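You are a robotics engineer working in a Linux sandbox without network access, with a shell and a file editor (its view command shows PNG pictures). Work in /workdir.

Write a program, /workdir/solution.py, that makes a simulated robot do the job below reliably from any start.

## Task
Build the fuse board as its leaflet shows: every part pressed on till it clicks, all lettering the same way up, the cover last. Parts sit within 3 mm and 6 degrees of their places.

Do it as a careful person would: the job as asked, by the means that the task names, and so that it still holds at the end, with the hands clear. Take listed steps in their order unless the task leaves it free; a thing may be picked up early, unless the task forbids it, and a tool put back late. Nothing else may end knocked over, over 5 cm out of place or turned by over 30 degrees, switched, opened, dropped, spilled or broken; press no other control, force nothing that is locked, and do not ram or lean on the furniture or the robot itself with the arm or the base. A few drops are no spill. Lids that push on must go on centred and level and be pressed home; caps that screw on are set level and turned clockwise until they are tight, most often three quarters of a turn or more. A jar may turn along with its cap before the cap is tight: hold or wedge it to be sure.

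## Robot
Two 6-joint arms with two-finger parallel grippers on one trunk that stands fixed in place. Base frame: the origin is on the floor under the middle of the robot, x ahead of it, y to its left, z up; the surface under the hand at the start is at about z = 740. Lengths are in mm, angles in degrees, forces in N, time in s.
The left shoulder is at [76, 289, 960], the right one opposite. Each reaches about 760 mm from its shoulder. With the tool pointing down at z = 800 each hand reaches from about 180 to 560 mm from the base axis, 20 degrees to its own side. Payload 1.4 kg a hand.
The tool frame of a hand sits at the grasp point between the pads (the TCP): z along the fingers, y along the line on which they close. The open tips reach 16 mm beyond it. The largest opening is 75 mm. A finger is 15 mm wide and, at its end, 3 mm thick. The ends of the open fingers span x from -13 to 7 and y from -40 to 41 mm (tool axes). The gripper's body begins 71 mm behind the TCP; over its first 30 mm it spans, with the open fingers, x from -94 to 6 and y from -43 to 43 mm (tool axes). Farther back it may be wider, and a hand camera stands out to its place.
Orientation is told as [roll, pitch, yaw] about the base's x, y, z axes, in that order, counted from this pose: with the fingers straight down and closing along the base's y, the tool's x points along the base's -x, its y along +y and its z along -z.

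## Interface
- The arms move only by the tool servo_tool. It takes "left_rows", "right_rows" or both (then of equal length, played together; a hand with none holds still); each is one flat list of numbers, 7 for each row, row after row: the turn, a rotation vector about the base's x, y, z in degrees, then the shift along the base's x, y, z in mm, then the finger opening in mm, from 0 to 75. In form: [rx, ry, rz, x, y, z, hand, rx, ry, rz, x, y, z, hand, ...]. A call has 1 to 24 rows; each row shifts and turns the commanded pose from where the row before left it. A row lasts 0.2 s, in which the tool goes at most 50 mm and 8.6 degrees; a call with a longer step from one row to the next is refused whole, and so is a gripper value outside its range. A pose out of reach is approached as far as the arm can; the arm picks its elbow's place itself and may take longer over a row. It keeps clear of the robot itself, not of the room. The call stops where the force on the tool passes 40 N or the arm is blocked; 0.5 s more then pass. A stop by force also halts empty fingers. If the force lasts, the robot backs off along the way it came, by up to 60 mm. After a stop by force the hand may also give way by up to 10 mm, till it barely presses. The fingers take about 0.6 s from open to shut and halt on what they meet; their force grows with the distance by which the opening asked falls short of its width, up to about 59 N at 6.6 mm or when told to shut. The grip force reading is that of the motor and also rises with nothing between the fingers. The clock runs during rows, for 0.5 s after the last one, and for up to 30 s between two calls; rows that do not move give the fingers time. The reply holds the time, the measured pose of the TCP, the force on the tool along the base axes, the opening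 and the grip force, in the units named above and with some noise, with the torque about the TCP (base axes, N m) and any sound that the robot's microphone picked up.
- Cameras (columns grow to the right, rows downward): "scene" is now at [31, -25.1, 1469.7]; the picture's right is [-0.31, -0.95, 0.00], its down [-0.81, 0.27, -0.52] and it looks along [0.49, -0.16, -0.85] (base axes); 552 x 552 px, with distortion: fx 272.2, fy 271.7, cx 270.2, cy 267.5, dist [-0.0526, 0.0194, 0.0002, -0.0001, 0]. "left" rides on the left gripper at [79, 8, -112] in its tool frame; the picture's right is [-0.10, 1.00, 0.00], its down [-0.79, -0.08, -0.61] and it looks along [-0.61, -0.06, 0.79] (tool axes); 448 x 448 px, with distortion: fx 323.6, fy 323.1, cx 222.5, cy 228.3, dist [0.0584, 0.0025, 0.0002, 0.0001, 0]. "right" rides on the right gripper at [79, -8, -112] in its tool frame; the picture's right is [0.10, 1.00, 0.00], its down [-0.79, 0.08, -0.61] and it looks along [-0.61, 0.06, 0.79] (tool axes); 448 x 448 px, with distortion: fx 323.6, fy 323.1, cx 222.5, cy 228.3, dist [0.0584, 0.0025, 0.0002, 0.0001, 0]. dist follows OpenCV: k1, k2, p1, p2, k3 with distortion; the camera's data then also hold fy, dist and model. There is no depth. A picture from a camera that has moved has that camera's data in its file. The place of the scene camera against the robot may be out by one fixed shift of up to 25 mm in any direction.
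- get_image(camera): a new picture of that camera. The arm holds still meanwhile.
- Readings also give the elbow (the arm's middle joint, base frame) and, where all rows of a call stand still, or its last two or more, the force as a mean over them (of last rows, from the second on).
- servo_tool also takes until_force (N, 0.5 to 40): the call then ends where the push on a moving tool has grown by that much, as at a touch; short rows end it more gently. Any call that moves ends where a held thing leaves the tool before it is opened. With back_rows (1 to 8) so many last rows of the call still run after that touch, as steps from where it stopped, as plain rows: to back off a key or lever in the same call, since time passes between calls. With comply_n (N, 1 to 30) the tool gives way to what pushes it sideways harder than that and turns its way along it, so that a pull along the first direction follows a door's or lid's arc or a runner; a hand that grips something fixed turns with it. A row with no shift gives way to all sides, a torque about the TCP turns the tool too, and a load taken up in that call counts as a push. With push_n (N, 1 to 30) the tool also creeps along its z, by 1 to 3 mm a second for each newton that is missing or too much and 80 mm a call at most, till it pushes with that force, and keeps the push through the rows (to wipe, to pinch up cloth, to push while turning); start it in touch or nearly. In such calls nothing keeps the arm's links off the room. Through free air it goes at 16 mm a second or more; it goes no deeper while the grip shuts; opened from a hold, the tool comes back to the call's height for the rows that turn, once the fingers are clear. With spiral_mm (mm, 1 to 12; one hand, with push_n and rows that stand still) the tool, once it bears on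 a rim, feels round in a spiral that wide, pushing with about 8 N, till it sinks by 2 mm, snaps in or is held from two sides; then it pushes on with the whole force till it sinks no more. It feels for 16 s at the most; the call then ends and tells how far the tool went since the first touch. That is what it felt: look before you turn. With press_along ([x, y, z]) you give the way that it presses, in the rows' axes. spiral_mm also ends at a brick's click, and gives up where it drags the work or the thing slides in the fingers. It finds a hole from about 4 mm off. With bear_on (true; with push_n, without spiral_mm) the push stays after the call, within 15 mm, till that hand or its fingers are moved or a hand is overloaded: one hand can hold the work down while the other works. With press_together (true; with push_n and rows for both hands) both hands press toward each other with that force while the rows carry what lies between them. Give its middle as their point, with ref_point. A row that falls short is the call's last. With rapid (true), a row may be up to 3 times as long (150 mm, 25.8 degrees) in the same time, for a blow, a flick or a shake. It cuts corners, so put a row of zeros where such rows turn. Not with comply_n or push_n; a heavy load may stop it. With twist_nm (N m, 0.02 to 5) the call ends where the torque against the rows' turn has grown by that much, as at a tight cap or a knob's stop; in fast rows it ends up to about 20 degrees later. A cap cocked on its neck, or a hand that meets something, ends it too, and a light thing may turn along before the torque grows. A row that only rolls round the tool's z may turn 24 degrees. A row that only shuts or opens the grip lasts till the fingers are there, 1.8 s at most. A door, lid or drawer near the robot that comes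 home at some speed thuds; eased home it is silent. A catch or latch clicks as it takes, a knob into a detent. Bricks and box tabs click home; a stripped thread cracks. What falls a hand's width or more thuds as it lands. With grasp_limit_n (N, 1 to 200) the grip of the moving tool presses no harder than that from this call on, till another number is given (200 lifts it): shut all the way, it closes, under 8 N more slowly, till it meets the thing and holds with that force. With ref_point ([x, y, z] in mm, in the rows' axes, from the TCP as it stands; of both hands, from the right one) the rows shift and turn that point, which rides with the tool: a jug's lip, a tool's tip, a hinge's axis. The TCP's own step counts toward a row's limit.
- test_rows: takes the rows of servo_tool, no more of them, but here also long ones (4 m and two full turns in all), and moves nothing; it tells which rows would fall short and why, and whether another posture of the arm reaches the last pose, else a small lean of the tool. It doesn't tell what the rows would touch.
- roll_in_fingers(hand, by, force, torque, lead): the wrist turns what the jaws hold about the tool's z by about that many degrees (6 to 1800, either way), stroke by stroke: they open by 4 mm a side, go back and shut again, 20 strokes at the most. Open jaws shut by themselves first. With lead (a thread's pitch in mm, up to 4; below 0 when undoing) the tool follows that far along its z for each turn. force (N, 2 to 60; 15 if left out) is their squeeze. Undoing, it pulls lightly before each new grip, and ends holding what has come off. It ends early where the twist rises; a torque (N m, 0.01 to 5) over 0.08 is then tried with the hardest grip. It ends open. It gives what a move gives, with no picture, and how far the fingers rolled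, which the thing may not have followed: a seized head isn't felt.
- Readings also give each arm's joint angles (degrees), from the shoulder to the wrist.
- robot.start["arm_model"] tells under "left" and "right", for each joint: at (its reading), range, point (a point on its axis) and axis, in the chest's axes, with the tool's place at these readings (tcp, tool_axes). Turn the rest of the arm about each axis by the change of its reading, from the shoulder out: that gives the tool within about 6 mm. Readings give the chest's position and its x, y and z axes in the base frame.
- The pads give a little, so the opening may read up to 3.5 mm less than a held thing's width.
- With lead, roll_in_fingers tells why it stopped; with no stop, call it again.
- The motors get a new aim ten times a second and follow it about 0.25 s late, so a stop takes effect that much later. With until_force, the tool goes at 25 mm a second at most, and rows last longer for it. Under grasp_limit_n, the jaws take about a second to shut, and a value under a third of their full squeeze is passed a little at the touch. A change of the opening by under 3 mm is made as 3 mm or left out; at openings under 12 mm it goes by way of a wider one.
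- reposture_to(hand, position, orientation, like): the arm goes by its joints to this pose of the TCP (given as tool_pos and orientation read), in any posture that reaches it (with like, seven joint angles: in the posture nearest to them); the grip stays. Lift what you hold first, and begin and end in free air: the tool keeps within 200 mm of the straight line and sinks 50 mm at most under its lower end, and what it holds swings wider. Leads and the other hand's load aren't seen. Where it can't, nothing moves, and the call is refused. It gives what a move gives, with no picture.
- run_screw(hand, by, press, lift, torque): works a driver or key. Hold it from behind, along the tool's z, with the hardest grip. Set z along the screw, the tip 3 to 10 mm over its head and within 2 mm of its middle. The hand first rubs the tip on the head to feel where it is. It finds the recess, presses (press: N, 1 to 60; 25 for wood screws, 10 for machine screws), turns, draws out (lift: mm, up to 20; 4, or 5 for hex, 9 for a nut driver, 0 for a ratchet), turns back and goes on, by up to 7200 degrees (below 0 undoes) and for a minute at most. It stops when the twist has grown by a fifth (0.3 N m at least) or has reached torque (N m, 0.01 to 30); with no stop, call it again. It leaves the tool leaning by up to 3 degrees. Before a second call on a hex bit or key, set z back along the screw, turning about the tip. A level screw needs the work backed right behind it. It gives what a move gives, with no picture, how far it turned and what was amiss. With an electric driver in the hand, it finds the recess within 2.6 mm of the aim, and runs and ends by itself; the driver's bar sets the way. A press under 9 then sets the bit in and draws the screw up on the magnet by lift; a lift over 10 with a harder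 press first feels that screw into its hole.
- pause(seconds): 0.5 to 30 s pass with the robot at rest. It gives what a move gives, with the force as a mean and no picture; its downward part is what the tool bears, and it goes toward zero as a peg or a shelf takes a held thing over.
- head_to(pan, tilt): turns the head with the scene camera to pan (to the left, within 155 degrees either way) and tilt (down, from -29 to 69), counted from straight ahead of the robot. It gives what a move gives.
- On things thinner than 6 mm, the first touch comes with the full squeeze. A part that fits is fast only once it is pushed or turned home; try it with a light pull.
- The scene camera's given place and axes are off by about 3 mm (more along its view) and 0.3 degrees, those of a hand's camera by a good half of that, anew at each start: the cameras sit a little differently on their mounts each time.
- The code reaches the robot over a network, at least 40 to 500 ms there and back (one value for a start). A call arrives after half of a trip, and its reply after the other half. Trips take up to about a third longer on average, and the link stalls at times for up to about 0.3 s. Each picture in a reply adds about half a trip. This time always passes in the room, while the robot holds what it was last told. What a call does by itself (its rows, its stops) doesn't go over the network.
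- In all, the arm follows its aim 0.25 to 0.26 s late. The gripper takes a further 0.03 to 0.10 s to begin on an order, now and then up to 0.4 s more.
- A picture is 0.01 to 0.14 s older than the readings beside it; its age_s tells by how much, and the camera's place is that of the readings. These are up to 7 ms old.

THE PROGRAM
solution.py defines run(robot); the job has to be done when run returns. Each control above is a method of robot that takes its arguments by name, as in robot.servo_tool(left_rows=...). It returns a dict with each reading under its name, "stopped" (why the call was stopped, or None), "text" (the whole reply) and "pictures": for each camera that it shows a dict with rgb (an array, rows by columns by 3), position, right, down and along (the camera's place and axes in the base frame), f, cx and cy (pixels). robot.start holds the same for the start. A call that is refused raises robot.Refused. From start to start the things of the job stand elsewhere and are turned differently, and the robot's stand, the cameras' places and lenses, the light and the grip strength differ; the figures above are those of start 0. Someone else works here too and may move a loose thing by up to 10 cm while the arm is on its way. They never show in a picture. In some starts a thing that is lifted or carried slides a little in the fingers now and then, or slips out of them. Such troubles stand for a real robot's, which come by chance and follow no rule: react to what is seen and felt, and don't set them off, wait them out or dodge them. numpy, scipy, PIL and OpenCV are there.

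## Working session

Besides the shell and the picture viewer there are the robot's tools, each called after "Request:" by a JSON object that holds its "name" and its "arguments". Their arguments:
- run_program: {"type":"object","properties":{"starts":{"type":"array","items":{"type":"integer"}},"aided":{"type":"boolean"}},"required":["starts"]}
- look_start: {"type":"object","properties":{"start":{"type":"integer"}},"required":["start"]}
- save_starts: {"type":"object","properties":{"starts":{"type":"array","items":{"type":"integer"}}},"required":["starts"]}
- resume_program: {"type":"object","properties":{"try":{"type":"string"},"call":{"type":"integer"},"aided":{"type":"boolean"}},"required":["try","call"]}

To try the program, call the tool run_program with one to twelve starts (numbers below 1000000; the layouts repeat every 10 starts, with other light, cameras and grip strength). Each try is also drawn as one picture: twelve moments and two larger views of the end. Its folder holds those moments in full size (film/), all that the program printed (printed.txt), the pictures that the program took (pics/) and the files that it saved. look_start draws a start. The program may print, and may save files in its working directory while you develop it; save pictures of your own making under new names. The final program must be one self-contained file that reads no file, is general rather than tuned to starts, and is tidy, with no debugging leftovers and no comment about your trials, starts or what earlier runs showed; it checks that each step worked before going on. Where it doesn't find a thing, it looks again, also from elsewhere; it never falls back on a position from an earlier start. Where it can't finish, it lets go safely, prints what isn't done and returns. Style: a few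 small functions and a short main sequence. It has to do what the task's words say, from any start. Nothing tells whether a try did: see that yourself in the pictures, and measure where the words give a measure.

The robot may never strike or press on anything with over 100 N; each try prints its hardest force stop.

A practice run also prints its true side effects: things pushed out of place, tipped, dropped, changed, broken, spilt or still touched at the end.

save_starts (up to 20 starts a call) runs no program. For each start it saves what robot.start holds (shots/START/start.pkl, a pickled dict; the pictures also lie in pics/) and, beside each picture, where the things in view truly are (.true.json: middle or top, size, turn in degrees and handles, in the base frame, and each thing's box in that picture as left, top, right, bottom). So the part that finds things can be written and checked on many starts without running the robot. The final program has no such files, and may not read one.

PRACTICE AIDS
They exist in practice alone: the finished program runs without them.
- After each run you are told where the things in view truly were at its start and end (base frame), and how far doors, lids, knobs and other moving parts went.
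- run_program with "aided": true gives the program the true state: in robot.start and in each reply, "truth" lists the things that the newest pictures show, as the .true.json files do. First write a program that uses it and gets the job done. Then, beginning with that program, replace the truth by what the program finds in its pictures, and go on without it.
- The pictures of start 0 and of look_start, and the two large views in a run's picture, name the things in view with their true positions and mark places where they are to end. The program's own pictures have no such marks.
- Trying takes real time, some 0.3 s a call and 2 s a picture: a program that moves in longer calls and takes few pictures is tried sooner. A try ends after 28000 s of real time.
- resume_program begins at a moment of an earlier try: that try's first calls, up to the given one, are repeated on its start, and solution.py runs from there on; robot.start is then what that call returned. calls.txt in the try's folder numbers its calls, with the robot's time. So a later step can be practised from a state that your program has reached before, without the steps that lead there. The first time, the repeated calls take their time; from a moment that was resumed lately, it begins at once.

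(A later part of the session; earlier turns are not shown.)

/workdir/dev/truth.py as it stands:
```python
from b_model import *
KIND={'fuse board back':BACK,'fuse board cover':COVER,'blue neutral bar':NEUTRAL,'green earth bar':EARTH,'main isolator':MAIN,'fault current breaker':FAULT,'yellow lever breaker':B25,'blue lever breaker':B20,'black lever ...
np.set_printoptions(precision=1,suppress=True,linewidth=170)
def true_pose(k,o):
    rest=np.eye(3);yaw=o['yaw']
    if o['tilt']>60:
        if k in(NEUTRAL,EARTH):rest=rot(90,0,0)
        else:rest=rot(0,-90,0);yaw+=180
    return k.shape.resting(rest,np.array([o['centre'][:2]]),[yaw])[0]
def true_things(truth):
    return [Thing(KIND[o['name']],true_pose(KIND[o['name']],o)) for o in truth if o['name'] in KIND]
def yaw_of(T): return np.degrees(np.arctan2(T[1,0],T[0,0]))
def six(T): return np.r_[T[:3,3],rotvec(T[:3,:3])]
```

```bash
cd /workdir; cat src/d_plan.py src/e_arm.py
```

```text
from b_model import *
# ---------------------------------------------------------------- planning

CELL, MAP_START, MAP_SIZE = 4.0, np.array([-200.0, -1000.0]), (300, 500)
OFF, BARE, CLUTTER = range(3)
LOOK_FROM = 75
MOVE_COST = 6
OUTWARD = np.array([0, 12, -20, 8, 0, 0])


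def cells(points):
    index = np.clip((points[..., :2] - MAP_START) / CELL + .5, 0, np.array(MAP_SIZE) - 1).astype(int)
    return index[..., 0], index[..., 1]


def disc(radius):
    return cv2.getStructuringElement(cv2.MORPH_ELLIPSE, (2 * int(radius / CELL) + 1,) * 2)


class Ground:
    """How high the things on the table stand, and how much bare table there is around each spot."""

    def __init__(self, things=(), floor=np.full(MAP_SIZE, OFF)):
        tops = np.float32(floor == CLUTTER) * 70
        for corners in sorted((c for t in things for c in apply(t.T, t.shape.corners)), key=lambda c: c[:, 2].max()):
            outline = cv2.convexHull(np.int32(np.column_stack(cells(corners)[::-1])))
            cv2.fillConvexPoly(tops, outline, float(corners[:, 2].max() - TABLE + 6))
        self.room = cv2.distanceTransform(np.uint8((floor == BARE) & (tops == 0)), cv2.DIST_L2, 5) * CELL
        self.tops = {margin: cv2.dilate(tops, disc(margin)) + TABLE for margin in (0, 4, 16)}
        self.wrist_floor = np.max([cv2.dilate(tops, disc(r)) + h for r, h in ((36, 68), (56, 56), (72, 32))], 0) + TABLE

    def clearance(self, points, margin):
        return (points[..., 2] - self.tops[margin][cells(points)]).min(-1)

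    def wrist_clearance(self, tools):
        wrists = tools[..., :3, 3] + tools[..., :3, :3] @ WRIST
        return wrists[..., 2] - self.wrist_floor[cells(wrists)]


def lifted(side, T, height):
    """Tool poses on the way straight up from T, leaning outward as far as the reach calls for."""
    across = np.cross(unit((T[:3, 3] - SHOULDER[side]) * (1, 1, 0)), (0, 0, 1))
    shares = np.linspace(0, 1, int(height / 25) + 2)
    ways = np.array([[nudged(T, k * np.r_[0, 0, height, lean * across], T[:3, 3]) for k in shares] for lean in range(0, 60, 6)])
    return ways[np.minimum(leeway(side, ways).min(1), min(3, leeway(side, T) - 1)).argmax()]


def route(side, start, goal, points, ground):
    """Joint angles that lead up, across and down, with the given points of the tool clear of the ground."""
    floors = [apply(T, points)[:, 2].min() for T in (start, goal)]
    least = min(2, leeway(side, start) - 1, leeway(side, goal) - 1)
    for level, bow in itertools.product(np.arange(min(floors), TABLE + 300, 15), (0, 1)):
        up, down = (joints_for(side, lifted(side, T, max(0, level - floor))) for T, floor in zip((start, goal), floors))
        if np.isfinite(up).all() and np.isfinite(down).all():
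            shares = np.linspace(0, 1, 3 * int(max(abs(down[-1] - up[-1]) / (4, 4, 4, 7, 7, 8))) + 4)[:, None]
            across = up[-1] + shares * (down[-1] - up[-1]) + bow * np.sin(np.pi * shares) * OUTWARD
            tools = np.array([tool_at(side, q) for q in across])
            clear = min(ground.clearance(apply(tools, points), 16).min() - 12, ground.wrist_clearance(tools).min())
            if clear > 0 and leeway(side, tools).min() > least:
                return np.vstack([up[1:], across[::3], down[::-1]])
    raise Trouble(f'the {side} arm finds no clear way')


def viewpoints(point, distance, ground):
    """Arms and tool poses from which a hand's camera sees a point, the handiest first."""
    turns = np.array(list(itertools.product(range(0, 360, 15), range(-40, 41, 10), range(-40, 41, 10))))
    tools = np.tile(pose(point), (len(turns), 1, 1))
    tools[:, :3, :3] = Rotation.from_euler('ZYX', turns, degrees=True).as_matrix() @ DOWN
    tools = tools @ pose((15, 0, -distance))
    steep = unit(apply(tools, CAMERA[None])[:, 0] - point)[:, 2]
    clear = ground.clearance(apply(tools, hand_points(75)), 16) > 20
    free = np.array([leeway(side, tools) for side in SIDES])
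    far = np.array([[norm(point - SHOULDER[side])] for side in SIDES])
    costs = np.where(clear & (free > 4), 15 * (1 - steep) + np.maximum(0, 1 - free / 35) ** 2 * 3 + far / 150, np.inf)
    order = np.argsort(costs, None)[:np.isfinite(costs).sum()]
    return [(SIDES[k // len(tools)], tools[k % len(tools)]) for k in order]


def grasp_costs(kind, poses, ground, choice=None):
    """How awkward each grasp (or touch) is, by pose, arm and grasp; inf where it can't be done."""
    choice = choice or kind.grasps
    grasps, points = np.array([g.T for g in choice]), np.array([g.points for g in choice])
    lean = np.degrees(np.arccos(np.clip(-poses[:, 2, :3] @ grasps[:, :3, 2].T, -1, 1)))
    costs = np.full((len(poses), 2, len(grasps)), np.inf)
    p, g = np.nonzero(lean < 61)
    tools = poses[p] @ grasps[g]
    clear = np.minimum(ground.wrist_clearance(tools), ground.wrist_clearance(backed(tools, LOOK_FROM))) > 0
    for arm, side in enumerate(SIDES):
        free = np.minimum(leeway(side, tools), leeway(side, backed(tools, LOOK_FROM)) + 1)
        costs[p, arm, g] = np.where(clear & (free > 4), (lean[p, g] / 35) ** 2 + np.maximum(0, 1 - free / 20) ** 2 * 5, np.inf)
    p, g = np.nonzero(np.isfinite(costs).any(1))
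    for part in np.array_split(np.arange(len(p)), len(p) // 4000 + 1):
        hand = apply(poses[p[part]], points[g[part]])
        hand[:, -len(BODY):, 2] -= 8
        way = (poses[p[part], :3, :3] @ grasps[g[part], :3, 2:3]).transpose(0, 2, 1)
        hand = np.concatenate([hand - k * way for k in (0, 35, LOOK_FROM)], 1)
        cost = np.select([ground.clearance(hand, margin) > 0 for margin in (16, 4, 0)], (0, 6, 13), np.inf)
        costs[p[part], :, g[part]] += cost[:, None]
    return costs + kind.dislike(choice) + [g.cost for g in choice]


def sight_costs(kind, poses, ground):
    """How badly the hand's camera sees the thing on the way to each grasp: from too low, or past something."""
    middles = apply(poses, kind.shape.mid[None])
    ways = apply(poses, np.array([apply(backed(g.T, LOOK_FROM), CAMERA) for g in kind.grasps])) - middles
    lines = np.stack([np.float32(middles + share * ways) for share in (.1, .18, .27, .4)], 2)
    hidden = 6 * (ground.clearance(lines, 4) < 0) + 3 * (ground.clearance(lines, 16) < 0)
    return (hidden + (6 * np.maximum(0, .7 - unit(ways)[..., 2])) ** 2)[:, None]


def vacant(shape, poses, ground):
    """Some of the poses at which a thing has room on the table, and a cost for how cramped each is."""
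    poses = poses[ground.room[cells(poses[:, :3, :3] @ shape.mid + poses[:, :3, 3])] > 20]
    room = ground.room[cells(apply(poses, shape.bulk))].min(1)
    return poses[room > 14][:1500], np.maximum(0, (45 - room[room > 14][:1500]) / 14) ** 2


def places(kind, ground, rests):
    """Random places to put a thing down, and their costs."""
    rng = np.random.default_rng(0)
    poses = [kind.shape.resting(rest, rng.uniform((220, -560), (560, 200), (30000, 2)), rng.uniform(0, 360, 30000))
             for rest in rests]
    return vacant(kind.shape, rng.permutation(np.vstack(poses)), ground)


def fit_cost(kind, grasp, seat):
    """How well a grasp suits pressing the part on: upright, clear of its neighbour, the camera over the board."""
    inward = grasp.T[:2, 0] @ seat[:2] < 0
    if abs(grasp.angle) > 23 or grasp.axis != ('x' if kind in BARS else 'y') or grasp.points[:, 2].min() < 10.5:
        return np.inf
    if kind in (FAULT, *BREAKERS):
        fingers = apply(grasp.T, finger_points(45))
        edges = np.linspace(fingers[:, :-1], fingers[:, 1:], 8)
        if (edges[edges[..., 2] < 67, 0] < kind.shape.bounds[0, 0] + 3).any():
            return np.inf
    return (grasp.angle / 12) ** 2 + (not inward)


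Move = namedtuple('Move', 'cost thing side grasp goal final')
NO_MOVE = Move(np.inf, *[None] * 5)


def best(*moves):
    return min(moves, key=lambda move: move.cost)


def cheapest(thing, ground, goals, costs, grasps):
    """The cheapest move straight to one of the goals."""
    if not len(goals) or not grasps:
        return NO_MOVE
    ends, start = (grasp_costs(thing.kind, poses, ground, grasps) for poses in (goals, thing.T[None]))
    costs = start + ends + costs[:, None, None]
    goal, arm, grasp = np.unravel_index(costs.argmin(), costs.shape)
    return Move(costs.min(), thing, SIDES[arm], grasps[grasp], goals[goal], False)


def plan(thing, ground, goals, goal_costs):
    """The first move of the cheapest way to one of the goals, by way of places on the table if need be."""
    kind, poses, ends = thing.kind, goals, goal_costs
    start = (grasp_costs(kind, thing.T[None], ground) + sight_costs(kind, thing.T[None], ground))[0]
    if (start + ends).min() > MOVE_COST + start.min() + ends.min():
        spots, cramped = places(kind, ground, kind.rests)
        cramped = cramped + norm(spots[:, :2, 3] - thing.spot, axis=1) / 400 + MOVE_COST
        poses, stops = np.vstack([goals, spots]), grasp_costs(kind, spots, ground)
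        takes = stops + sight_costs(kind, spots, ground)
        for _ in range(3):
            onward = (takes + ends.min(0)).min((1, 2)) + cramped
            ends = np.concatenate([goal_costs, stops + onward[:, None, None]])
    end, arm, grasp = np.unravel_index((start + ends).argmin(), ends.shape)
    return Move((start + ends).min(), thing, SIDES[arm], kind.grasps[grasp], poses[end], end < len(goals))


def plan_fit(thing, ground, board, seat):
    kind, high = thing.kind, way_in(thing.kind)[0, :6]
    high[2] = board.shape.bounds[1, 2] + 18 - seat[2]
    seats = [pose(seat, rot(0, 0, turn)) for turn in ((0, 180) if kind is COVER else (0,))]
    above = board.T @ np.array([[off_seat(kind, T, high) @ g.T for g in kind.grasps] for T in seats])
    free = np.stack([leeway(side, above) for side in SIDES], 1)
    costs = grasp_costs(kind, board.T @ seats, Ground()) + [fit_cost(kind, g, np.array(seat)) for g in kind.grasps]
    return plan(thing, ground, board.T @ seats, costs + np.where(free > 3, np.maximum(0, 2 - free / 7) ** 2, np.inf))


def plan_aside(thing, ground, spot):
    """A move that takes a thing well away from a spot."""
    goals, cramped = places(thing.kind, ground, thing.kind.rests[:1])
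    gaps = norm(apply(goals, thing.shape.bulk)[..., :2] - spot, axis=-1).min(1, initial=220)
    costs = cramped + norm(goals[:, :2, 3] - thing.spot, axis=1) / 200 + (220 - gaps) / 8
    return plan(thing, ground, goals, grasp_costs(thing.kind, goals, ground) + costs[:, None, None])._replace(final=False)


def plan_drag(thing, ground):
    """A move that draws a lying part, or the board, over the table to where it is handier."""
    kind, outline = thing.kind, apply(thing.T, thing.shape.points[::5])
    shifts = [rot(0, 0, heading) @ (way, 0, 0) for heading in range(0, 360, 15) for way in (20, 35, 50, 70, 90, 120)]
    shifts = [s for s in shifts if ground.room[cells(outline + np.linspace(unit(s) * 14, s, 12)[:, None])].min() > 4]
    if not shifts or kind is COVER or (kind in SMALL and thing.middle[2] > TABLE + 20):
        return NO_MOVE
    goals = np.array([pose(shift) @ thing.T for shift in shifts])
    touches = [Touch(thing, heading, lean) for heading in range(0, 360, 20) for lean in range(-50, 51, 10)]
    touches = [touch for touch in touches if touch.clear]
    if kind in SMALL:
        onward = np.minimum(grasp_costs(kind, goals, ground) + sight_costs(kind, goals, ground), 40).min((1, 2))
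        onward += norm(goals[:, :2, 3] - (350, -150), axis=1) / 50
    else:
        onward = unhandy(goals) + 3
    return cheapest(thing, ground, goals, onward + norm(shifts, axis=1) / 50, touches)


def unhandy(poses):
    """How badly the back lies for the right arm, which does best with the rail across its reach."""
    out = poses[..., :2, 3] - SHOULDER['right'][:2]
    askew = np.degrees(np.arcsin(np.clip((unit(out) * poses[..., :2, 0]).sum(-1), -1, 1)))
    return ((norm(out, axis=-1) - 410) / 35) ** 2 + (askew / 11) ** 2


def plan_back(board, ground):
    """A move that carries or draws the board to a handier place."""
    rng = np.random.default_rng(0)
    bearings, reaches, askews = rng.normal((15, 420, 0), (15, 45, 15), (30000, 3)).T
    spots = SHOULDER['right'] + Rotation.from_rotvec(np.outer(bearings, UP), degrees=True).apply(np.outer(reaches, (1, 0, 0)))
    goals = board.shape.resting(np.eye(3), spots[:, :2], bearings + askews + rng.choice((-90, 90), 30000))
    goals, cramped = vacant(board.shape, goals, ground)
    turns = np.degrees(np.arccos(np.clip(goals[:, :2, 0] @ board.T[:2, 0], -1, 1)))
    costs = unhandy(goals) + cramped + norm(goals[:, :2, 3] - board.spot, axis=1) / 50 + turns / 90
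    return best(cheapest(board, ground, goals, costs, board.kind.grasps), plan_drag(board, ground))
from c_vision import *
from d_plan import *
# ---------------------------------------------------------------- moving an arm

PARK = {'left': pose((240, 450, 1000), rot(0, 0, 30) @ DOWN), 'right': pose((240, -450, 1000), rot(0, 0, -30) @ DOWN)}
STIFFNESS = np.radians([80e3, 83e3, 76e3, 10e3, 10e3, 10e3])
FRICTION, FRICTION_BY_REACH = np.array([.38, .25, 1.1, 1.03, 1.13, .84]), np.array([0, .0036, 0, 0, 0, 0])
GENTLE, FIRM = 25, 200
LIKELY_ERROR = np.array([.3, .5, .5, 4, 2, 2, 30, 30, 30])


class Arm:
    """An arm with soft joints. Each joint is aimed past its goal by the lag that its friction causes."""

    def __init__(self, robot, side):
        self.robot, self.side, self.opening, self.squeeze, self.held, self.emptied = robot, side, 75.0, FIRM, None, False
        self.bias, self.friction, self.moves = np.array([0, -.3, 0, -.1, 0, 0]), FRICTION, 0
        self.sightings, self.clicks, ERRORS[side] = [], 0, NO_ERROR
        self.note(robot.start)
        self.mount = mount_votes(View(robot.start['pictures'][side]), self.reading, self.width) - norm(MOUNT_SHIFTS, axis=1) / 80
        self.reset()

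    @property
    def T(self):
        return tool_at(self.side, self.q)

    @property
    def parked(self):
        return apart(self.T, PARK[self.side])[0] < 40

    def note(self, reply):
        turn = Rotation.from_euler('xyz', reply[self.side + '_orientation'], degrees=True)
        self.reading = pose(reply[self.side + '_tool_pos'], turn.as_matrix() @ DOWN)
        self.q, self.width = joints_for(self.side, self.reading, NO_ERROR), reply[self.side + '_width']
        self.reply = self.listen(reply)

    def listen(self, reply):
        """Counts the parts that are heard to click on, less those that pop off."""
        heard = ''.join(line for line in reply['text'].splitlines() if line.startswith('heard'))
        self.clicks += heard.count('snap') - heard.count('pop')
        return reply

    def calibrate(self, shape, T):
        """Learns the arm's errors from a thing that is seen at T and must rest on the table; returns its pose anew."""
        seen, middle = inv(self.T) @ T, pose(shape.mid)
        trust = min(1.3, shape.size / 110) * np.array([70, 70, 70, .5])
        self.sightings = self.sightings[-14:] + [(self.q, seen @ middle, (shape.settled(T) @ middle)[2], trust)]
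        ahead = pose(SHOULDER[self.side] + (290, 0, 0), DOWN)
        home = joints_for(self.side, ahead, NO_ERROR)

        def misfit(error):
            off = [((tool_at(self.side, q, error) @ U)[2] - rest) * weight for q, U, rest, weight in self.sightings]
            return np.r_[np.ravel(off), error / LIKELY_ERROR, (tool_at(self.side, home, error) - ahead)[:3, 3] / (2, 2, 4)]

        ERRORS[self.side] = least_squares(misfit, ERRORS[self.side], loss='soft_l1', f_scale=2, x_scale=LIKELY_ERROR, ftol=.01).x
        return self.T @ seen

    def reset(self):
        """Makes the commanded pose known by sending the arm to where it is."""
        self.aim = self.q
        self.note(self.robot.reposture_to(hand=self.side, position=list(self.reply[self.side + '_tool_pos']),
                                          orientation=list(self.reply[self.side + '_orientation'])))

    def send(self, aims, free=False):
        """Runs the command through joint angles and returns what was told. In free air a stop is a trouble."""
        rows, told, aims = [], '', np.clip(aims, LOW + .5, HIGH - .5)
        for A, B in itertools.pairwise(tool_at(self.side, q, NO_ERROR) for q in [self.aim, *aims]):
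            count = int(max(np.divide(apart(A, B), (48, 8.3)))) + 1
            rows += [[*rotvec(B[:3, :3] @ A[:3, :3].T) / count, *(B - A)[:3, 3] / count, self.opening]] * count
        for first in range(0, len(rows), 24):
            reply = self.robot.servo_tool(**{self.side + '_rows': np.ravel(rows[first:first + 24]).tolist()},
                                          grasp_limit_n=self.squeeze)
            told += reply['text']
            self.note(reply)
            if reply['stopped'] or 'out of reach' in told:
                self.emptied = 'left the tool' in told
                self.reset()
                if free or self.emptied:
                    raise Trouble(f'the {self.side} arm {reply["stopped"] or "fell short"}')
                return told
        self.aim = aims[-1]
        return told

    def torque_shift(self, q, force, point):
        """How far to aim the joints past their angles to push with a force at a point."""
        frames = np.array(chain(self.side, q)[:6])
        axes = np.einsum('ijk,ik->ij', frames[:, :3, :3], AXES) * SENSE[self.side][:, None]
        return np.cross(axes, point - frames[:, :3, 3]) @ force / STIFFNESS

    def lag(self, q, way):
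        """How far the joints trail their aims when they turn the given ways."""
        tool = tool_at(self.side, q)
        reach = norm((backed(tool, 100)[:3, 3] - SHOULDER[self.side])[:2])
        lag = self.bias + way * (self.friction + reach * FRICTION_BY_REACH)
        if self.held:
            thing, T = self.held
            lag += self.torque_shift(q, thing.kind.weight * UP, apply(tool @ T, thing.shape.mid))
        return lag

    def follow(self, path, free=True):
        """Moves the joints along a path; in free air the lags are learnt from where they end."""
        at, aim, aims, way, run = self.q, self.aim, [], np.zeros(6), np.zeros(6)
        for q in path:
            moving = abs(q - at) > .06
            turning = moving & (np.sign(q - at) != way)
            way, run = np.where(moving, np.sign(q - at), way), run * ~turning + abs(q - at) * moving
            if not aims:
                aims.append(np.where(turning, at + self.lag(at, .8 * way), aim))
            at, aim = np.where(moving, q, at), np.where(moving, q + self.lag(q, way), aim)
            aims.append(aim)
        told = self.send(aims + [aim], free)
        if free:
            self.moves += 1
            miss = np.clip(at - self.q, -1, 1) * np.minimum(1, run) * max(.15, 1 / (self.moves + 2))
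            self.bias, self.friction = self.bias + miss, self.friction + miss * way / 3
        return told

    def joints(self, tools):
        path = joints_for(self.side, np.array(tools))
        if not ((LOW < path) & (path < HIGH)).all():
            raise Trouble(f'the {self.side} arm does not reach there')
        return path

    def line(self, T, step=10, free=True):
        count = int(max(np.divide(apart(self.T, T), (step, step / 3)))) + 1
        return self.follow(self.joints([between(self.T, T, k / count) for k in range(1, count + 1)]), free)

    def travel(self, T, ground):
        """Goes to a pose by the lowest way that clears the things on the table."""
        points = hand_points(self.opening)
        if self.held:
            points = np.vstack([points, apply(self.held[1], self.held[0].shape.bulk)])
        self.follow(route(self.side, self.T, T, points, ground))

    def grip(self, opening):
        self.opening = opening
        return self.send([self.aim] * 2)

    def press(self, point, sideways=0):
        """Pushes down at a point, harder and harder; tells whether something clicked."""
        q = self.q
        for force in range(9, 40, 3):
            told = self.follow([q + self.torque_shift(q, sideways - force * UP, point)], False)
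            if 'snap' in told or 'stopped' in told:
                break
        return 'snap' in told

    def relax(self):
        """Eases a push down to one that the joints' friction holds."""
        aim = self.q + self.lag(self.q, 0) + self.torque_shift(self.q, -3 * UP, self.T[:3, 3])
        self.send(np.linspace(self.aim, aim, 4)[1:])

    def look(self):
        """A picture from the hand's camera, whose true place on the hand is learnt from the fingertips in it."""
        view = View(self.listen(self.robot.get_image(camera=self.side))['pictures'][self.side])
        if not self.held and self.width > 50:
            self.mount += mount_votes(view, self.reading, self.width)
        view.T = self.T @ pose(MOUNT_SHIFTS[self.mount.argmax()]) @ inv(self.reading) @ view.T
        view.hide_hand(self.T, self.width)
        return view
```

```bash
cd /workdir; cat src/f_bench.py src/g_task.py src/h_fit.py src/i_main.py
```

```text
from d_find import *
from e_arm import *
# ---------------------------------------------------------------- keeping track of the table

SPOTS = MAP_START + CELL * np.stack(np.indices(MAP_SIZE), -1)


class Bench:
    """The robot, and what it knows of the things on the table."""

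    def __init__(self, robot):
        self.robot, self.arms = robot, {side: Arm(robot, side) for side in SIDES}
        self.back, self.steps, self.things, self.lost, self.shut = BACK, list(STEPS), [], [], False
        self.floor, self.shift, self.sightings, self.pan = np.full(MAP_SIZE, OFF), np.zeros(3), [], -15

    @property
    def board(self):
        for thing in self.things:
            if thing.kind is self.back:
                return thing
        raise Trouble('the back is not found')

    @property
    def loose(self):
        """How many of the parts on the board have not clicked."""
        return max(0, len(STEPS) - len(self.steps) - sum(arm.clicks for arm in self.arms.values()))

    @property
    def wanted(self):
        return [kind for kind in SMALL if kind in dict(self.steps)]

    def missing(self):
        return Counter([LEAFLET, self.back, *(kind for kind, _ in self.steps)]) - Counter(t.kind for t in self.things)

    def add(self, kind):
        """Makes the part of the next step one with the board."""
        board, kind.failed = self.board, []
        boxes = board.shape.boxes + shifted(kind.shape.boxes, self.steps.pop(0)[1])
        self.back = Kind('board', boxes, 3, board.kind.weight + kind.weight, holds=RAIL)
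        self.things = [Thing(self.back, board.T) if t is board else t for t in self.things]

    def forget(self, thing):
        self.things = [t for t in self.things if t is not thing]
        self.lost.append(thing)

    def ground(self, *without):
        return Ground([t for t in self.things if t not in without], self.floor)

    def park(self, *sides):
        for arm in (self.arms[side] for side in sides):
            if not arm.parked:
                arm.travel(PARK[arm.side], self.ground())

    def arm(self, side):
        """An arm to work with; the other one is taken out of its way."""
        self.park(*set(SIDES) - {side})
        if self.arms[side].parked:
            self.arms[side].reset()
        return self.arms[side]

    def overview(self):
        self.park(*SIDES)
        self.robot.head_to(pan=self.pan, tilt=55)
        view = View(self.robot.get_image(camera='scene')['pictures']['scene'])
        view.T[:3, 3] += self.shift
        return Paint(view)

    def track(self, paint):
        """Follows the known things in a picture from the head, and returns those that it does not show."""
        lost = []
        for thing in self.things:
            score, T = paint.slide(thing.shape, thing.T, 24, 30)
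            if thing.kind not in SMALL:
                shoved = paint.slide(thing.shape, thing.T, 110, 14)[1]
                score, T = ranked([(score + .015, T), paint.polish(thing.shape, T), paint.polish(thing.shape, shoved)])[0]
            if score > (.22 if thing.kind in SMALL else .45) and not thing.perched:
                thing.T = T
                paint.claim(thing.shape, T)
            else:
                lost.append(thing)
        return lost

    def chart(self, paint):
        """Maps the table's top, and the clutter on it that no known thing explains."""
        top = paint.top()
        odd = top * ~paint.table * ~paint.shaded * (1 - cv2.dilate(paint.taken, np.ones((7, 7))))
        kinds = top + cv2.morphologyEx(odd, cv2.MORPH_OPEN, np.ones((4, 4)))
        self.floor = paint.view.at(kinds, paint.view.project(pose((0, 0, TABLE)), np.pad(SPOTS, ((0, 0), (0, 0), (0, 1)))))

    def calibrate(self, paint, thing):
        """Shifts the head camera so that it sees things where the hands' cameras do."""
        eye = paint.view.T[:3, 3]
        eye -= self.shift
        score, T = paint.slide(thing.shape, thing.T, 40, 30)
        if score > .5:
            ray = unit(apply(T, thing.shape.mid) - eye)
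            self.sightings.append((np.eye(3) - np.outer(ray, ray), thing.middle - eye))
            self.shift = np.linalg.solve(sum(across for across, _ in self.sightings) + .2 * np.eye(3),
                                         sum(across @ way for across, way in self.sightings))
        eye += self.shift

    def views(self, spot, distance):
        """Looks at a spot with a hand's camera, then from a second side; yields the arm and its picture."""
        ground = self.ground()
        views = viewpoints(np.r_[spot, TABLE + 25], distance, ground)
        for side, tool in views[:1] + [v for v in views if apart(v[1], views[0][1])[1] > 60][:1]:
            arm = self.arm(side)
            arm.opening = 75
            arm.travel(tool, ground)
            yield arm, Paint(arm.look())

    def inspect(self, spot, kinds, distance):
        """What a hand's camera makes out on the table at a spot; None if nothing."""
        known = [t for t in self.things if t.kind in SMALL or t.kind not in kinds]
        for arm, paint in self.views(spot, distance):
            score, T, kind = identify(paint, kinds, spot, 35, known)
            if score > (.37 if kind in BARS else .42):
                return Thing(kind, kind.shape.settled(arm.calibrate(kind.shape, T)))

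    def retrace(self, lost):
        """Looks for a part where it was last known to be; it may have come to lie on something."""
        for _, paint in self.views(lost.spot, 150):
            score, T = rummage(paint, lost.kind, lost.spot)
            thing = Thing(lost.kind, T)
            if score > .47:
                return self.things.append(thing if thing.perched else Thing(lost.kind, lost.shape.settled(T)))

    def search(self, paint):
        """Finds what is missing: the head's picture tells where to look, a hand's camera what lies there."""
        for kind in [kind for kind in self.missing() if kind not in SMALL]:
            score, T = find(paint, kind)
            if score < .45:
                continue
            self.things.append(Thing(kind, T))
            if kind is not LEAFLET:
                self.chart(paint)
                self.calibrate(paint, self.inspect(self.things[-1].spot, [kind], 170) or self.things[-1])
                self.things[-1].T = T = paint.slide(kind.shape, T, 30, 30)[1]
            paint.claim(kind.shape, T)
        self.chart(paint)
        for _ in range(sum(self.missing().values()) + 4):
            spots = blobs(paint)
            if not self.missing() or not spots:
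                break
            thing = self.inspect(spots[0], self.wanted, 110)
            if thing:
                self.calibrate(paint, thing)
                self.things.append(thing)
                paint.claim(thing.shape, paint.slide(thing.shape, thing.T, 20, 30)[1])
            if not thing or norm(thing.spot - spots[0]) > 35:
                paint.claim(MARKER, pose((*spots[0], TABLE + 25)))

    def survey(self):
        """Brings the knowledge of the table up to date."""
        paint = self.overview()
        for thing in self.track(paint):
            self.forget(thing)
        if self.missing():
            self.search(paint)
            paint = self.overview()
            for thing in self.track(paint):
                paint.claim(thing.shape, thing.T)
        self.chart(paint)
        for thing in self.lost[:-3:-1]:
            if thing.kind in SMALL and thing.kind in self.missing():
                self.retrace(thing)
from f_bench import *
# ---------------------------------------------------------------- picking up and putting down

HALF_TURN = pose(R=rot(0, 0, 180))


def widening(view, shape, guess, frame, tries, others):
    """The best match of a shape; a wider try (doubt, span) is made if the first is poor, and kept if clearly better."""
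    score, T = match(view, shape, Guess(guess, frame, tries[0][0]), tries[0][1], others)
    wider = match(view, shape, Guess(guess, frame, tries[1][0]), tries[1][1], others) if score < .47 else (0, T)
    return wider if wider[0] > score + .05 else (score, T)


def locate(arm, view, thing, T):
    """The pose of a thing near T as the hand's camera shows it."""
    others = [(arm.held[0].shape, arm.T @ arm.held[1])] if arm.held else []
    tries = (np.repeat((4, 1.2), 3), 10), (np.repeat((10, 2.5), 3), 40)
    score, T = widening(view, thing.shape, T, pose(arm.T[:3, 3]), tries, others)
    if score < .25:
        raise Trouble(f'the {thing.kind.name} is not where it should be')
    return T


def gauge(arm, view, others=()):
    """Measures how the held thing sits between the fingers."""
    thing, T = arm.held
    tries = ((1.5, .7, 1.5, .7, 1.5, .7), 8), ((4, 1.5, 4, .7, 4, .7), 18)
    score, T = widening(view, thing.shape, arm.T @ T, arm.T, tries, others)
    if score > .25:
        arm.held = thing, inv(arm.T) @ T
    return score


def recognise(bench, arm, thing):
    """The pose of the thing before the hand; what is known of it is put right if it is not as expected."""
    paint, others = Paint(arm.look()), [t for t in bench.things if t is not thing]
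    score, T, kind = judge(paint, thing.kind, Guess(thing.T, pose(arm.T[:3, 3]), (10, 10, 10, 2.5, 2.5, 4)), 40)
    afresh = identify(paint, bench.wanted if kind in SMALL else [kind], Thing(kind, T).spot if score > .3 else thing.spot, 25, others)
    score, T, kind = ranked([(score + .04, T, kind), afresh])[0]
    if score > .4:
        T = arm.calibrate(kind.shape, T)
        for U in (T, T @ HALF_TURN)[:1 + (kind in (*BARS, COVER))]:
            if kind is thing.kind and max(np.divide(apart(U, thing.T), (30, 14))) < 1:
                return U
        bench.things.append(Thing(kind, kind.shape.settled(T)))
    bench.forget(thing)
    raise Trouble(f'the {thing.kind.name} is not as expected')


def line_up(arm, thing, T, tool):
    """Brings the hand in line with a pose in the thing's frame, a little short of it; returns the thing's pose."""
    for _ in range(4):
        arm.line(backed(T @ tool, 33))
        T = locate(arm, arm.look(), thing, T)
        if norm((inv(arm.T) @ T @ tool)[:2, 3] * (.7, 1)) < 3:
            break
    return T


def reach(bench, move):
    """Brings the hand to its place on a thing; returns the arm and the thing's pose."""
    arm, thing, tool = bench.arm(move.side), move.thing, move.grasp.T
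    arm.opening = move.grasp.opening or 75
    arm.travel(backed(thing.T @ tool, LOOK_FROM), bench.ground())
    T = locate(arm, arm.look(), thing, thing.T) if thing.perched else recognise(bench, arm, thing)
    arm.opening = move.grasp.opening
    T = line_up(arm, thing, T, tool)
    arm.line(T @ tool, 5, free=False)
    return arm, T


def pick(bench, move):
    (arm, T), thing, grasp = reach(bench, move), move.thing, move.grasp
    miss = inv(arm.T) @ T @ grasp.T
    arm.grip(0)
    if abs(arm.width - grasp.width + 1) > 3.5:
        raise Trouble(f'the grip on the {thing.kind.name} failed')
    bench.things.remove(thing)
    arm.held = thing, pose(miss[:3, 3] * (1, 0, 1), rot(0, rotvec(miss[:3, :3])[1], 0)) @ inv(grasp.T)
    arm.squeeze = GENTLE if thing.kind in SMALL else FIRM
    arm.follow(arm.joints(lifted(arm.side, arm.T, 30)))
    gauge(arm, arm.look())
    return arm


def let_go(arm, opening):
    arm.held, arm.emptied, arm.squeeze = None, False, FIRM
    arm.relax()
    arm.grip(min(75, opening))
    arm.line(backed(arm.T, 35), free=False)


def put_down(bench, arm, goal):
    arm.travel(raised(goal @ inv(arm.held[1]), 25), bench.ground())
    gauge(arm, arm.look())
    thing, held = arm.held
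    tool = goal @ inv(held)
    for depth in range(-3, 45, 5):
        arm.line(raised(tool, -depth), 7, free=False)
        if arm.T[2, 3] > tool[2, 3] - depth + 5:
            break
    thing.T = thing.shape.settled(arm.T @ held)
    bench.things.append(thing)
    let_go(arm, arm.width + 16)


def drag(bench, move):
    arm, T = reach(bench, move)
    tools = [pose(shift) @ T @ move.grasp.T for shift in np.linspace(0, (move.goal - move.thing.T)[:3, 3], 14)]
    push = 4 + 1.5 * max(1.3, move.thing.kind.weight)
    forces = np.outer(np.arange(14) > 0, .4 * push * unit((tools[-1] - tools[0])[:3, 3])) - push * UP
    arm.follow([q + arm.torque_shift(q, force, U[:3, 3]) for q, force, U in zip(arm.joints(tools), forces, tools)], False)
    move.thing.T = move.thing.shape.settled(arm.T @ inv(move.grasp.T))
    let_go(arm, 0)
from g_task import *
# ---------------------------------------------------------------- fitting a part

class Fit:
    """The way of a held part into its seat on the board."""

    def __init__(self, bench, arm, goal):
        self.arm, self.board, self.kind = arm, bench.board, arm.held[0].kind
        self.seat, self.T = inv(self.board.T) @ goal, self.board.T
        self.way = way_in(self.kind)

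    def tool(self, change):
        """The tool's pose with the part shifted from its seat, and leaning."""
        return self.T @ off_seat(self.kind, self.seat, change) @ inv(self.arm.held[1])

    def look(self):
        """Finds board and part anew; returns the part's shift from its seat in the board's axes."""
        view = self.arm.look()
        self.T = locate(self.arm, view, self.board, self.T)
        self.board.T = self.board.shape.settled(self.T)
        gauge(self.arm, view, [(self.board.shape, self.T)])
        return (inv(self.T) @ self.arm.T @ self.arm.held[1] - self.seat)[:3, 3]

    def slide(self, lean, twist):
        """Goes the way into the seat, a module with some more lean and twist; tells whether that made the part click."""
        steps = np.vstack([np.linspace(a, b, 5)[1:] for a, b in itertools.pairwise(self.way)])
        if self.kind in MODULES:
            steps[:, 4:6] += lean, twist
        point = (self.tool(np.zeros(6)) if self.kind is COVER else self.T @ self.seat)[:3, 3]
        path = self.arm.joints([self.tool(step[:6]) for step in steps])
        pushes = [self.arm.torque_shift(q, self.T[:3, :3] @ step[6:], point) for q, step in zip(path, steps)]
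        return 'snap' in self.arm.follow(path + pushes, False)

    def seated(self, slack):
        """Whether the part is seen to lie in its seat."""
        return (abs(self.look()) < np.add(5 if self.kind is COVER else (3.5, 2.5, 4.2), slack)).all()

    def press(self):
        """Presses the part till it clicks. The cover is held too far from its middle for that, and is pressed later."""
        return self.kind is COVER or self.arm.press((self.T @ self.seat)[:3, 3], self.T[:3, :2] @ self.way[-1, 6:8])


def insert(bench, arm, goal):
    fit, ground = Fit(bench, arm, goal), bench.ground()
    if apply(inv(arm.held[1]), hand_points(arm.width))[:, 2].min() < 7.5:
        raise Trouble(f'the {fit.kind.name} is held too low')
    start, above = fit.way[0, :6], fit.way[0, :6].copy()
    above[2] = max(start[2] + 10, 8 - ground.clearance(apply(goal, arm.held[0].shape.bulk), 16))
    arm.travel(fit.tool(above), ground)
    fit.look()
    arm.squeeze = FIRM
    arm.line(fit.tool(above))
    for slack, lean, twist in ((0, 0, 0), (.3, 1.2, 0), (.6, 1.5, .8), (.9, 2, -.8)):
        arm.line(fit.tool(start))
        fit.look()
        if fit.slide(lean, twist) or fit.seated(slack) and fit.press():
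            bench.add(fit.kind)
            let_go(arm, arm.width + (7 if fit.kind in BARS else 12))
            return
        arm.relax()
        arm.line(raised(arm.T, start[2] - 5), 5, False)
    raise Trouble(f'the {fit.kind.name} does not click')


def press_home(bench, kind, seat):
    """Presses with the fingertips on a part that lies in its place: on a nose, or on both sides of the cover's window."""
    spot, opening = ((0, 0, 47), 64) if kind is COVER else ((0, 6, 66), 0)
    board, point = bench.board, np.add(seat, spot)
    tools = {lean: backed(pose(point, rot(0, lean[0], 0) @ rot(0, 0, lean[1]) @ DOWN), 17)
             for lean in itertools.product(range(-24, 25, 6), (0, 180))}
    side, lean = max(itertools.product(SIDES, tools), key=lambda way: min(
        15, *leeway(way[0], np.array([backed(board.T @ tools[way[1]], k) for k in (0, 50)]))) - abs(way[1][0]) / 3)
    arm = bench.arm(side)
    arm.opening = opening
    arm.travel(backed(board.T @ tools[lean], 50), bench.ground())
    T = line_up(arm, board, locate(arm, arm.look(), board, board.T), tools[lean])
    arm.line(raised(T @ tools[lean], -3), 5, free=False)
    clicked = arm.press(apply(T, point))
    let_go(arm, opening)
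    return clicked


def fasten(bench):
    """Presses the parts on the rail again, the last one first, while a click is owed."""
    for kind, seat in STEPS[len(BARS):len(STEPS) - len(bench.steps)][::-1]:
        if bench.loose:
            press_home(bench, kind, seat)
from h_fit import *
# ---------------------------------------------------------------- the job

MOVES_PER_PART = 14
AWKWARD = 32


def detours(bench, part, seat):
    """Moves that may help to fit an awkward part: of itself, the board or a neighbour. They cost what follows, too."""
    board = bench.board
    near = [t for t in bench.things if t.kind in (*SMALL, COVER) and t is not part
            and norm(apply(t.T, t.shape.bulk)[:, :2] - part.spot, axis=1).min() < 120]
    for move in [plan_drag(part, bench.ground(part)), plan_back(board, bench.ground(board)),
                 *(plan_aside(t, bench.ground(t), part.spot) for t in near)]:
        if np.isfinite(move.cost):
            after = {t: Thing(t.kind, move.goal) if t is move.thing else t for t in bench.things}
            then = plan_fit(after.pop(part), Ground(after.values(), bench.floor), after[board], seat)
            yield move._replace(cost=MOVE_COST + move.cost / 2 + min(then.cost, 80))


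def next_move(bench, kind, seat):
    """The best move toward fitting a part of this kind."""
    board, gain = bench.board, 3 if kind in (*BARS, MAIN) else 10
    for thing in (t for t in bench.things if t.perched):
        move = plan_aside(thing, bench.ground(thing), board.spot)
        if np.isfinite(move.cost):
            return move
    move = plan_back(board, bench.ground(board))
    if move.cost + gain < unhandy(board.T):
        return move
    parts = [t for t in bench.things if t.kind is kind]
    if not parts:
        raise Trouble(f'the {kind.name} is not found')
    move = best(*(plan_fit(part, bench.ground(part), board, seat) for part in parts))
    if move.cost > AWKWARD:
        move = best(move, *(detour for part in parts for detour in detours(bench, part, seat)))
    if move.cost == np.inf:
        raise Trouble(f'no way is found to take the {kind.name}')
    return move


def work(bench):
    """Looks at the table and makes one move."""
    bench.survey()
    if not bench.steps:
        bench.shut = press_home(bench, *STEPS[-1]) or not bench.loose
        return
    move = next_move(bench, *bench.steps[0])
    try:
        if isinstance(move.grasp, Touch):
            drag(bench, move)
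        else:
            (insert if move.final else put_down)(bench, pick(bench, move), move.goal)
    except Trouble:
        move.thing.kind.failed.append((move.side, move.grasp))
        raise
    if move.final and bench.steps:
        fasten(bench)


def recover(bench):
    """Puts what is still held back where it came from, and frees the hands."""
    for arm in bench.arms.values():
        if arm.held and arm.width > 2 and not arm.emptied:
            put_down(bench, arm, arm.held[0].T)
        elif arm.opening == 0:
            if arm.held:
                bench.forget(Thing(arm.held[0].kind, arm.T @ arm.held[1]))
            let_go(arm, arm.width + 16)


def attempt(action, bench):
    """Does something, and tells whether that went without trouble."""
    try:
        recover(bench)
        action(bench)
        return True
    except (Trouble, bench.robot.Refused) as trouble:
        print(trouble)


def run(robot):
    bench, moves = Bench(robot), Counter()
    while not bench.shut and moves[len(bench.steps)] < MOVES_PER_PART:
        moves[len(bench.steps)] += 1
        attempt(work, bench)
    any(attempt(lambda bench: bench.park(*SIDES), bench) for _ in range(3))
    if bench.steps:
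        print('Not fitted: ' + ', '.join(kind.name for kind, _ in bench.steps))
    else:
        print('Not every part was heard to click.' if bench.loose else 'The fuse board is built.')
```

```bash
cd /workdir; cat dev/sub.py; cat build.py; cat dev/hooks.py | head -80; cat dev/lg.sh
```

```text
def sub(f,*pairs):
    f='/workdir/'+f;s=open(f).read()
    for a,b in zip(pairs[::2],pairs[1::2]):
        assert s.count(a)==1,(f,a,s.count(a))
        s=s.replace(a,b)
    open(f,'w').write(s)
"""build.py [tail files...]: joins src/*.py (and dev tails) into solution.py"""
import glob,re,sys
parts=[]
for f in sorted(glob.glob('/workdir/src/?_*.py')):
    s=re.sub(r'^from [a-z]_\w+ import \*\n','',open(f).read(),flags=re.M)
    parts.append(s.strip('\n'))
for f in sys.argv[1:]: parts.append(re.sub(r'^from [a-z]_\w+ import \*\n','',open(f).read(),flags=re.M).strip('\n'))
open('/workdir/solution.py','w').write('\n\n\n'.join(parts)+'\n')
compile(open('/workdir/solution.py').read(),'solution.py','exec')
print('built',sum(p.count('\n')+3 for p in parts),'lines')
import pickle,time,traceback
LOG=open('log.txt','w');REC=[];STATE=dict(calls=0,truth=[],t=0,pic=0,nth=-1)
def log(*a): print('%3d %4.0f'%(STATE['calls'],STATE['t']),*a,file=LOG,flush=True)
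SEEN={}
def moved(truth):
    held=[a.held[0].kind for a in STATE.get('arms',{}).values() if a.held]+STATE.get('last',[])
    for o in truth:
        if o['name'][:7] in('black l','green l'):
            both=sorted(tuple(p['centre']) for p in truth if p['name']==o['name'])
            if len(both)<2: continue
        old=SEEN.setdefault(o['name'],[]);new=np.r_[o['centre'],o['yaw'],o['tilt']];n=2 if o['name'][:7] in('black l','green l') else 1
        if o['name'] not in KIND: continue
        d=[norm((p-new)[:3]) for p in old]
        if len(old)<n and (not d or min(d)>12): old.append(new);continue
        if n==2 and min(d)>3.5:
            other=[p['centre'] for p in truth if p['name']==o['name'] and p is not o][0]
            d=[-norm(p[:3]-other) for p in old];k=int(np.argmin(d))
            if KIND[o['name']] not in held: log('   ** moved',o['name'],old[k],'->',new)
            old[k]=new;continue
        k=int(np.argmin(d))
        if d[k]>3.5:
            if KIND[o['name']] not in held and KIND[o['name']] not in STATE.get('built',[]): log('   ** moved',o['name'],old[k],'->',new)
            old[k]=new
class Spy:
    def __init__(s,robot): s.r=robot;s.start=robot.start;s.Refused=robot.Refused
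    def __getattr__(s,name):
        f=getattr(s.r,name)
        def call(**k):
            r=f(**k);STATE['calls']+=1;STATE['t']=r.get('time',STATE['t'])
            if r.get('truth'): moved(r['truth'])
            if name=='get_image': STATE['truth']=r.get('truth',[]);STATE['nth']+=1;STATE['pic']=(STATE['calls'],k['camera'],STATE['nth'])
            heard=[l[:300] for l in r['text'].split('\n') if l.strip() and not l.strip().startswith(('time:','left_','right_','chest','head pan','truth','stops so far',' stops so far','left joints allow','right joints allow'))] if name!='get_image' else []
            if heard or r.get('stopped'): log('   !!',name,heard,r.get('stopped'))
            return r
        return call
def kname(shape):
    for k in (BACK,COVER,LEAFLET,*SMALL):
        if k.shape is shape: return k.name
    return 'board%d'%len(shape.boxes)
def truth_near(p,r=45):
    return ['%s %s y%d t%d z%s'%(o['name'][:11],o['centre'][:2],o['yaw'],o['tilt'],o['foot_top_z'][0]) for o in STATE['truth'] if norm(np.array(o['centre'][:2])-p[:2])<r]
def truth_board():
    B=[o for o in STATE['truth'] if o['name']=='fuse board back']
    if not B: return ''
    B=B[0];R=rot(0,0,B['yaw']);out=['back %s y%d t%d'%(B['centre'][:2],B['yaw'],B['tilt'])]
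    for o in STATE['truth']:
        d=(np.array(o['centre'])-B['centre'])@R
        if o is not B and abs(d[0])<115 and abs(d[1])<85: out.append('%s(%.1f,%.1f,%.0f y%d t%d)'%(o['name'][:5],d[0],d[1],o['foot_top_z'][0]-740,(o['yaw']-B['yaw']+180)%360-180,o['tilt']))
    return ' '.join(out)
def wrap(owner,name,before=None,after=None):
    f=owner[name] if isinstance(owner,dict) else getattr(owner,name)
    def g(*a,**k):
        if before: before(*a,**k)
        r=f(*a,**k)
        if after: after(r,*a,**k)
        return r
    if isinstance(owner,dict): owner[name]=g
    else: setattr(owner,name,g)
G=globals()
def a_look(r,arm):
    m=MOUNT_SHIFTS[arm.mount.argmax()];r.tool,r.width,r.pic,r.fix=arm.T,arm.width,STATE['pic'],arm.T@pose(m)@inv(arm.reading)
    if norm(m-STATE.get(arm.side,99))>.9: STATE[arm.side]=m;log('    mount',arm.side,m)
wrap(Arm,'look',after=a_look)
QUIET=[0]
def a_match(r,view,shape,guess,span,others=()):
    if QUIET[0]: return
    d=inv(guess.frame)@r[1]@inv(guess.T)@guess.frame
    log('    match',kname(shape),'%.2f'%r[0],six(d),'pic',view.pic[0])
    REC.append(dict(fix=view.fix,pic=view.pic,nth=view.pic[2],tool=view.tool,width=view.width,shape=kname(shape),guess=guess.T,frame=guess.frame,doubt=guess.certainty**-.5,span=span,T=r[1],score=r[0],others=[(kname(s),T) for s,T in others],truth=STATE['truth']))
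wrap(G,'match',after=a_match)
def b_id(*a,**k): QUIET[0]=1
def a_id(r,paint,kinds,spot,span,known=()):
    QUIET[0]=0;view=paint.view
    if r[2] is None: return log('    identify nothing',spot,truth_near(spot))
    t=Thing(r[2],r[1]);log('    identify',r[2].name,'%.2f'%r[0],t.middle,'off',t.spot-spot,'yaw %d up %.2f'%(yaw_of(r[1]),r[1][2,2]),truth_near(t.spot,30),'pic',view.pic[0])
    REC.append(dict(fix=view.fix,pic=view.pic,nth=view.pic[2],tool=view.tool,width=view.width,shape=kname(r[2].shape),T=r[1],score=r[0],others=[],truth=STATE['truth']))
wrap(G,'identify',b_id,a_id)
def a_rum(r,paint,kind,spot):
    QUIET[0]=0;view=paint.view;t=Thing(kind,r[1]);log('    rummage',kind.name,'%.2f'%r[0],t.middle,'off',t.spot-spot,'up',r[1][2,:3],[s for s in truth_near(spot,110) if s[:7]==kind.name[:7] or s[:6]==kind.name[:6]],'pic',view.pic[0])
    REC.append(dict(fix=view.fix,pic=view.pic,nth=view.pic[2],tool=view.tool,width=view.width,shape=kind.name,T=r[1],score=r[0],others=[],truth=STATE['truth'],spot=spot,known=[(kname(t.shape),t.T) for t in STATE['bench'].things]))
#!/bin/bash
# lg.sh run from to [v]
f=$(ls -d /workdir/runs/$1*|head -1)/log.txt
if [ -z "$4" ]; then awk -v a=$2 -v b=$3 '$1>=a && $1<=b' $f | grep -v "follow\|match\|stops so far: .'\]\|expected 0\|calibrated"
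else awk -v a=$2 -v b=$3 '$1>=a && $1<=b' $f; fi | awk '!/\*\* moved/ || n[$5 $6]++<3' | sed 's/track lost \(\[[^]]*\]\).*back \(\[[^]]*\] y[-0-9]*\).*/track lost \1 \2/; s/  */ /g' | cut -c1-150 | head -${N:-70}
```

```bash
cd /workdir; cat tplan.py; cat dev/pl.py; cat dev/snapload.py
```

```text
"""tplan.py first last [kinds]: geometry-only runs on varied layouts"""
import sys;sys.path[:0]=['/workdir/src','/workdir/dev']
import time
from pl import *
def varied(n):
    b=layout(n%10);rng=np.random.default_rng(n)
    if n<10: return b
    for t in b.things[::-1]:
        if t.kind in (LEAFLET,BACK): continue
        room=b.ground(t).room;d,a=(25,10) if t.kind is COVER else (20,25) if t.kind in BREAKERS else (30,180)
        for _ in range(200):
            U=nudged(t.T,np.r_[rng.uniform(-d,d,2),0,0,0,rng.uniform(-a,a)],t.middle)
            if room[cells(apply(U,t.shape.corners))].min()>14 and room[cells(apply(U,t.shape.points))].min()>14: t.T=U;break
    return b
def check(b,m):
    g=m.grasp;U=backed(m.thing.T@g.T,75)
    try:
        route(m.side,PARK[m.side],U,hand_points(g.opening),b.ground())
        if not m.final and g.opening: route(m.side,lifted(m.side,m.thing.T@g.T,30)[-1],raised(m.goal@g.T,25),np.vstack([hand_points(0),apply(inv(g.T),m.thing.shape.bulk)]),b.ground(m.thing))
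        if m.final:
            kind=m.thing.kind;way=way_in(kind);gr=b.ground(m.thing);seat=inv(b.board.T)@m.goal;tool=lambda c:b.board.T@off_seat(kind,seat,c)@g.T
            above=way[0,:6].copy();above[2]=max(above[2]+10,8-gr.clearance(apply(m.goal,kind.shape.bulk),16))
            route(m.side,lifted(m.side,m.thing.T@g.T,30)[-1],tool(above),np.vstack([hand_points(0),apply(inv(g.T),kind.shape.bulk)]),gr)
            W=min(leeway(m.side,np.array([tool(c[:6]) for c in [above,*way]])));b.worst=min(getattr(b,'worst',99),W)
            if W<0: raise Trouble('way')
        return True
    except Trouble as e: m.thing.kind.failed.append((m.side,g))
def simulate(n,stop=99,verbose=False):
    b=varied(n);out=[];total=0;unh=[]
    for k in (*SMALL,COVER,BACK): k.failed=[]
    while b.steps and len(STEPS)-len(b.steps)<stop:
        kind,seat=b.steps[0];line='';ok=False
        for i in range(12):
            try: m=next_move(b,kind,seat)
            except Trouble as e: line+=' NONE';break
            g=m.grasp;t=m.thing;lean=lambda T:np.degrees(np.arccos(-(T@g.T)[2,2].clip(-1,1)))
            good=check(b,m);total+=1
            if t is b.board: unh.append('%d:%.0f>%.0f'%(len(STEPS)-len(b.steps),unhandy(t.T),unhandy(m.goal)))
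            line+=' [%s%s %s%+.0f c%.0f%s]'%('' if t.kind is kind else t.kind.name[:5]+' ',m.side[0],getattr(g,'axis','DRAG'),getattr(g,'angle',norm(m.goal[:3,3]-t.T[:3,3])),m.cost,'' if good else ' NOROUTE')
            if good:
                t.T=m.goal
                if m.final: ok=True;break
        ts=[t] if ok else [t for t in b.things if t.kind is kind]
        if not ok or i>4 or verbose or 'NOROUTE' in line: out.append('   %s %s %s%s'%(kind.name[:8],ts[0].spot.round(),'' if ok else 'FAIL',line[:230]))
        b.things.remove(ts[0]);b.add(kind)
    return '%d: %d moves %s unh %.0f worst %.0f\n'%(n,total,' '.join(unh),unhandy(b.board.T),b.worst)+''.join(o+'\n' for o in out)
if __name__=='__main__':
    from multiprocessing import Pool
    ns=range(int(sys.argv[1]),int(sys.argv[2])) if ',' not in sys.argv[1] else [int(a) for a in sys.argv[1].split(',') if a]
    with Pool(2) as p:
        R=p.starmap(simulate,[(n,int(sys.argv[3]) if len(sys.argv)>3 else 99,len(sys.argv)>4) for n in ns],1)
    print(''.join(R),'moves',[int(r.split()[1]) for r in R],'fails',sum('FAIL' in r for r in R),'of',len(R))
from snapload import *
import cv2
def show(b,name='/workdir/m.png',marks=()):
    g=b.ground();im=np.zeros(MAP_SIZE+(3,),np.uint8);im[b.floor==BARE]=(90,140,90);im[b.floor==CLUTTER]=(0,0,200)
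    th=Ground(b.things).tops[0]>TABLE;im[th]=(220,220,220);im=cv2.resize(im[70:280,70:350],None,fx=4,fy=4,interpolation=0)[::-1,::-1].copy()
    P=lambda p:(int(im.shape[1]-((p[1]-MAP_START[1])/CELL-70)*4),int(im.shape[0]-((p[0]-MAP_START[0])/CELL-70)*4))
    for t in b.things: cv2.putText(im,t.kind.name[:7],P(t.spot),0,.4,(255,0,0),1)
    for m in marks: cv2.circle(im,P(m),2,(0,255,255),-1)
    return im
def last(run): return max(int(f.split('/')[-1].split('_')[0]) for f in glob.glob(f'/workdir/runs/{run}/snaps/*'))
def calls_of(run): return sorted(int(f.split('/')[-1].split('_')[0]) for f in glob.glob(f'/workdir/runs/{run}/snaps/*'))
def layout(s):
    """bench of layout s as first surveyed, with all things at their true start poses"""
    run='038_start3%d'%s;b,_=load(run,calls_of(run)[1]);R=pickle.load(open(f'/workdir/runs/{run}/rec.pkl','rb'))
    seen=[]
    for r in R[:14]:
        for o in r['truth']:
            if o['name'] in KIND and KIND[o['name']] is not LEAFLET:
                same=[p for p in seen if p['name']==o['name']]
                if len(same)<(2 if o['name'][:7] in('black l','green l') else 1) and all(norm(np.subtract(p['centre'],o['centre']))>20 for p in same): seen.append(o)
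    b.things=[t for t in b.things if t.kind is LEAFLET]+true_things(seen);b.back=BACK;b.steps=list(STEPS)
    for k in ERRORS: ERRORS[k]=NO_ERROR
    return b
import sys;sys.path[:0]=['/workdir/src','/workdir/dev']
import glob,pickle
import i_main
from i_main import *
from truth import *
def load(run,call):
    G=vars(i_main);N={k:v for k,v in G.items() if isinstance(v,(Kind,type))};N.update({k+'.shape':v.shape for k,v in list(N.items()) if isinstance(v,Kind)});N['robot']=None
    class U(pickle.Unpickler):
        def persistent_load(s,k): return N[k]
    bench,stage,calls,E,D=U(open(glob.glob(f'/workdir/runs/{run}*/snaps/{call}_*.pkl')[0],'rb')).load();ERRORS.update(E);[setattr(s,'bulk',s.rim) for s in [bench.back.shape] if hasattr(s,'rim')];bench.back.__dict__.pop('dislike',0);bench.back.__dict__.setdefault('failed',[])
    return bench,stage
```

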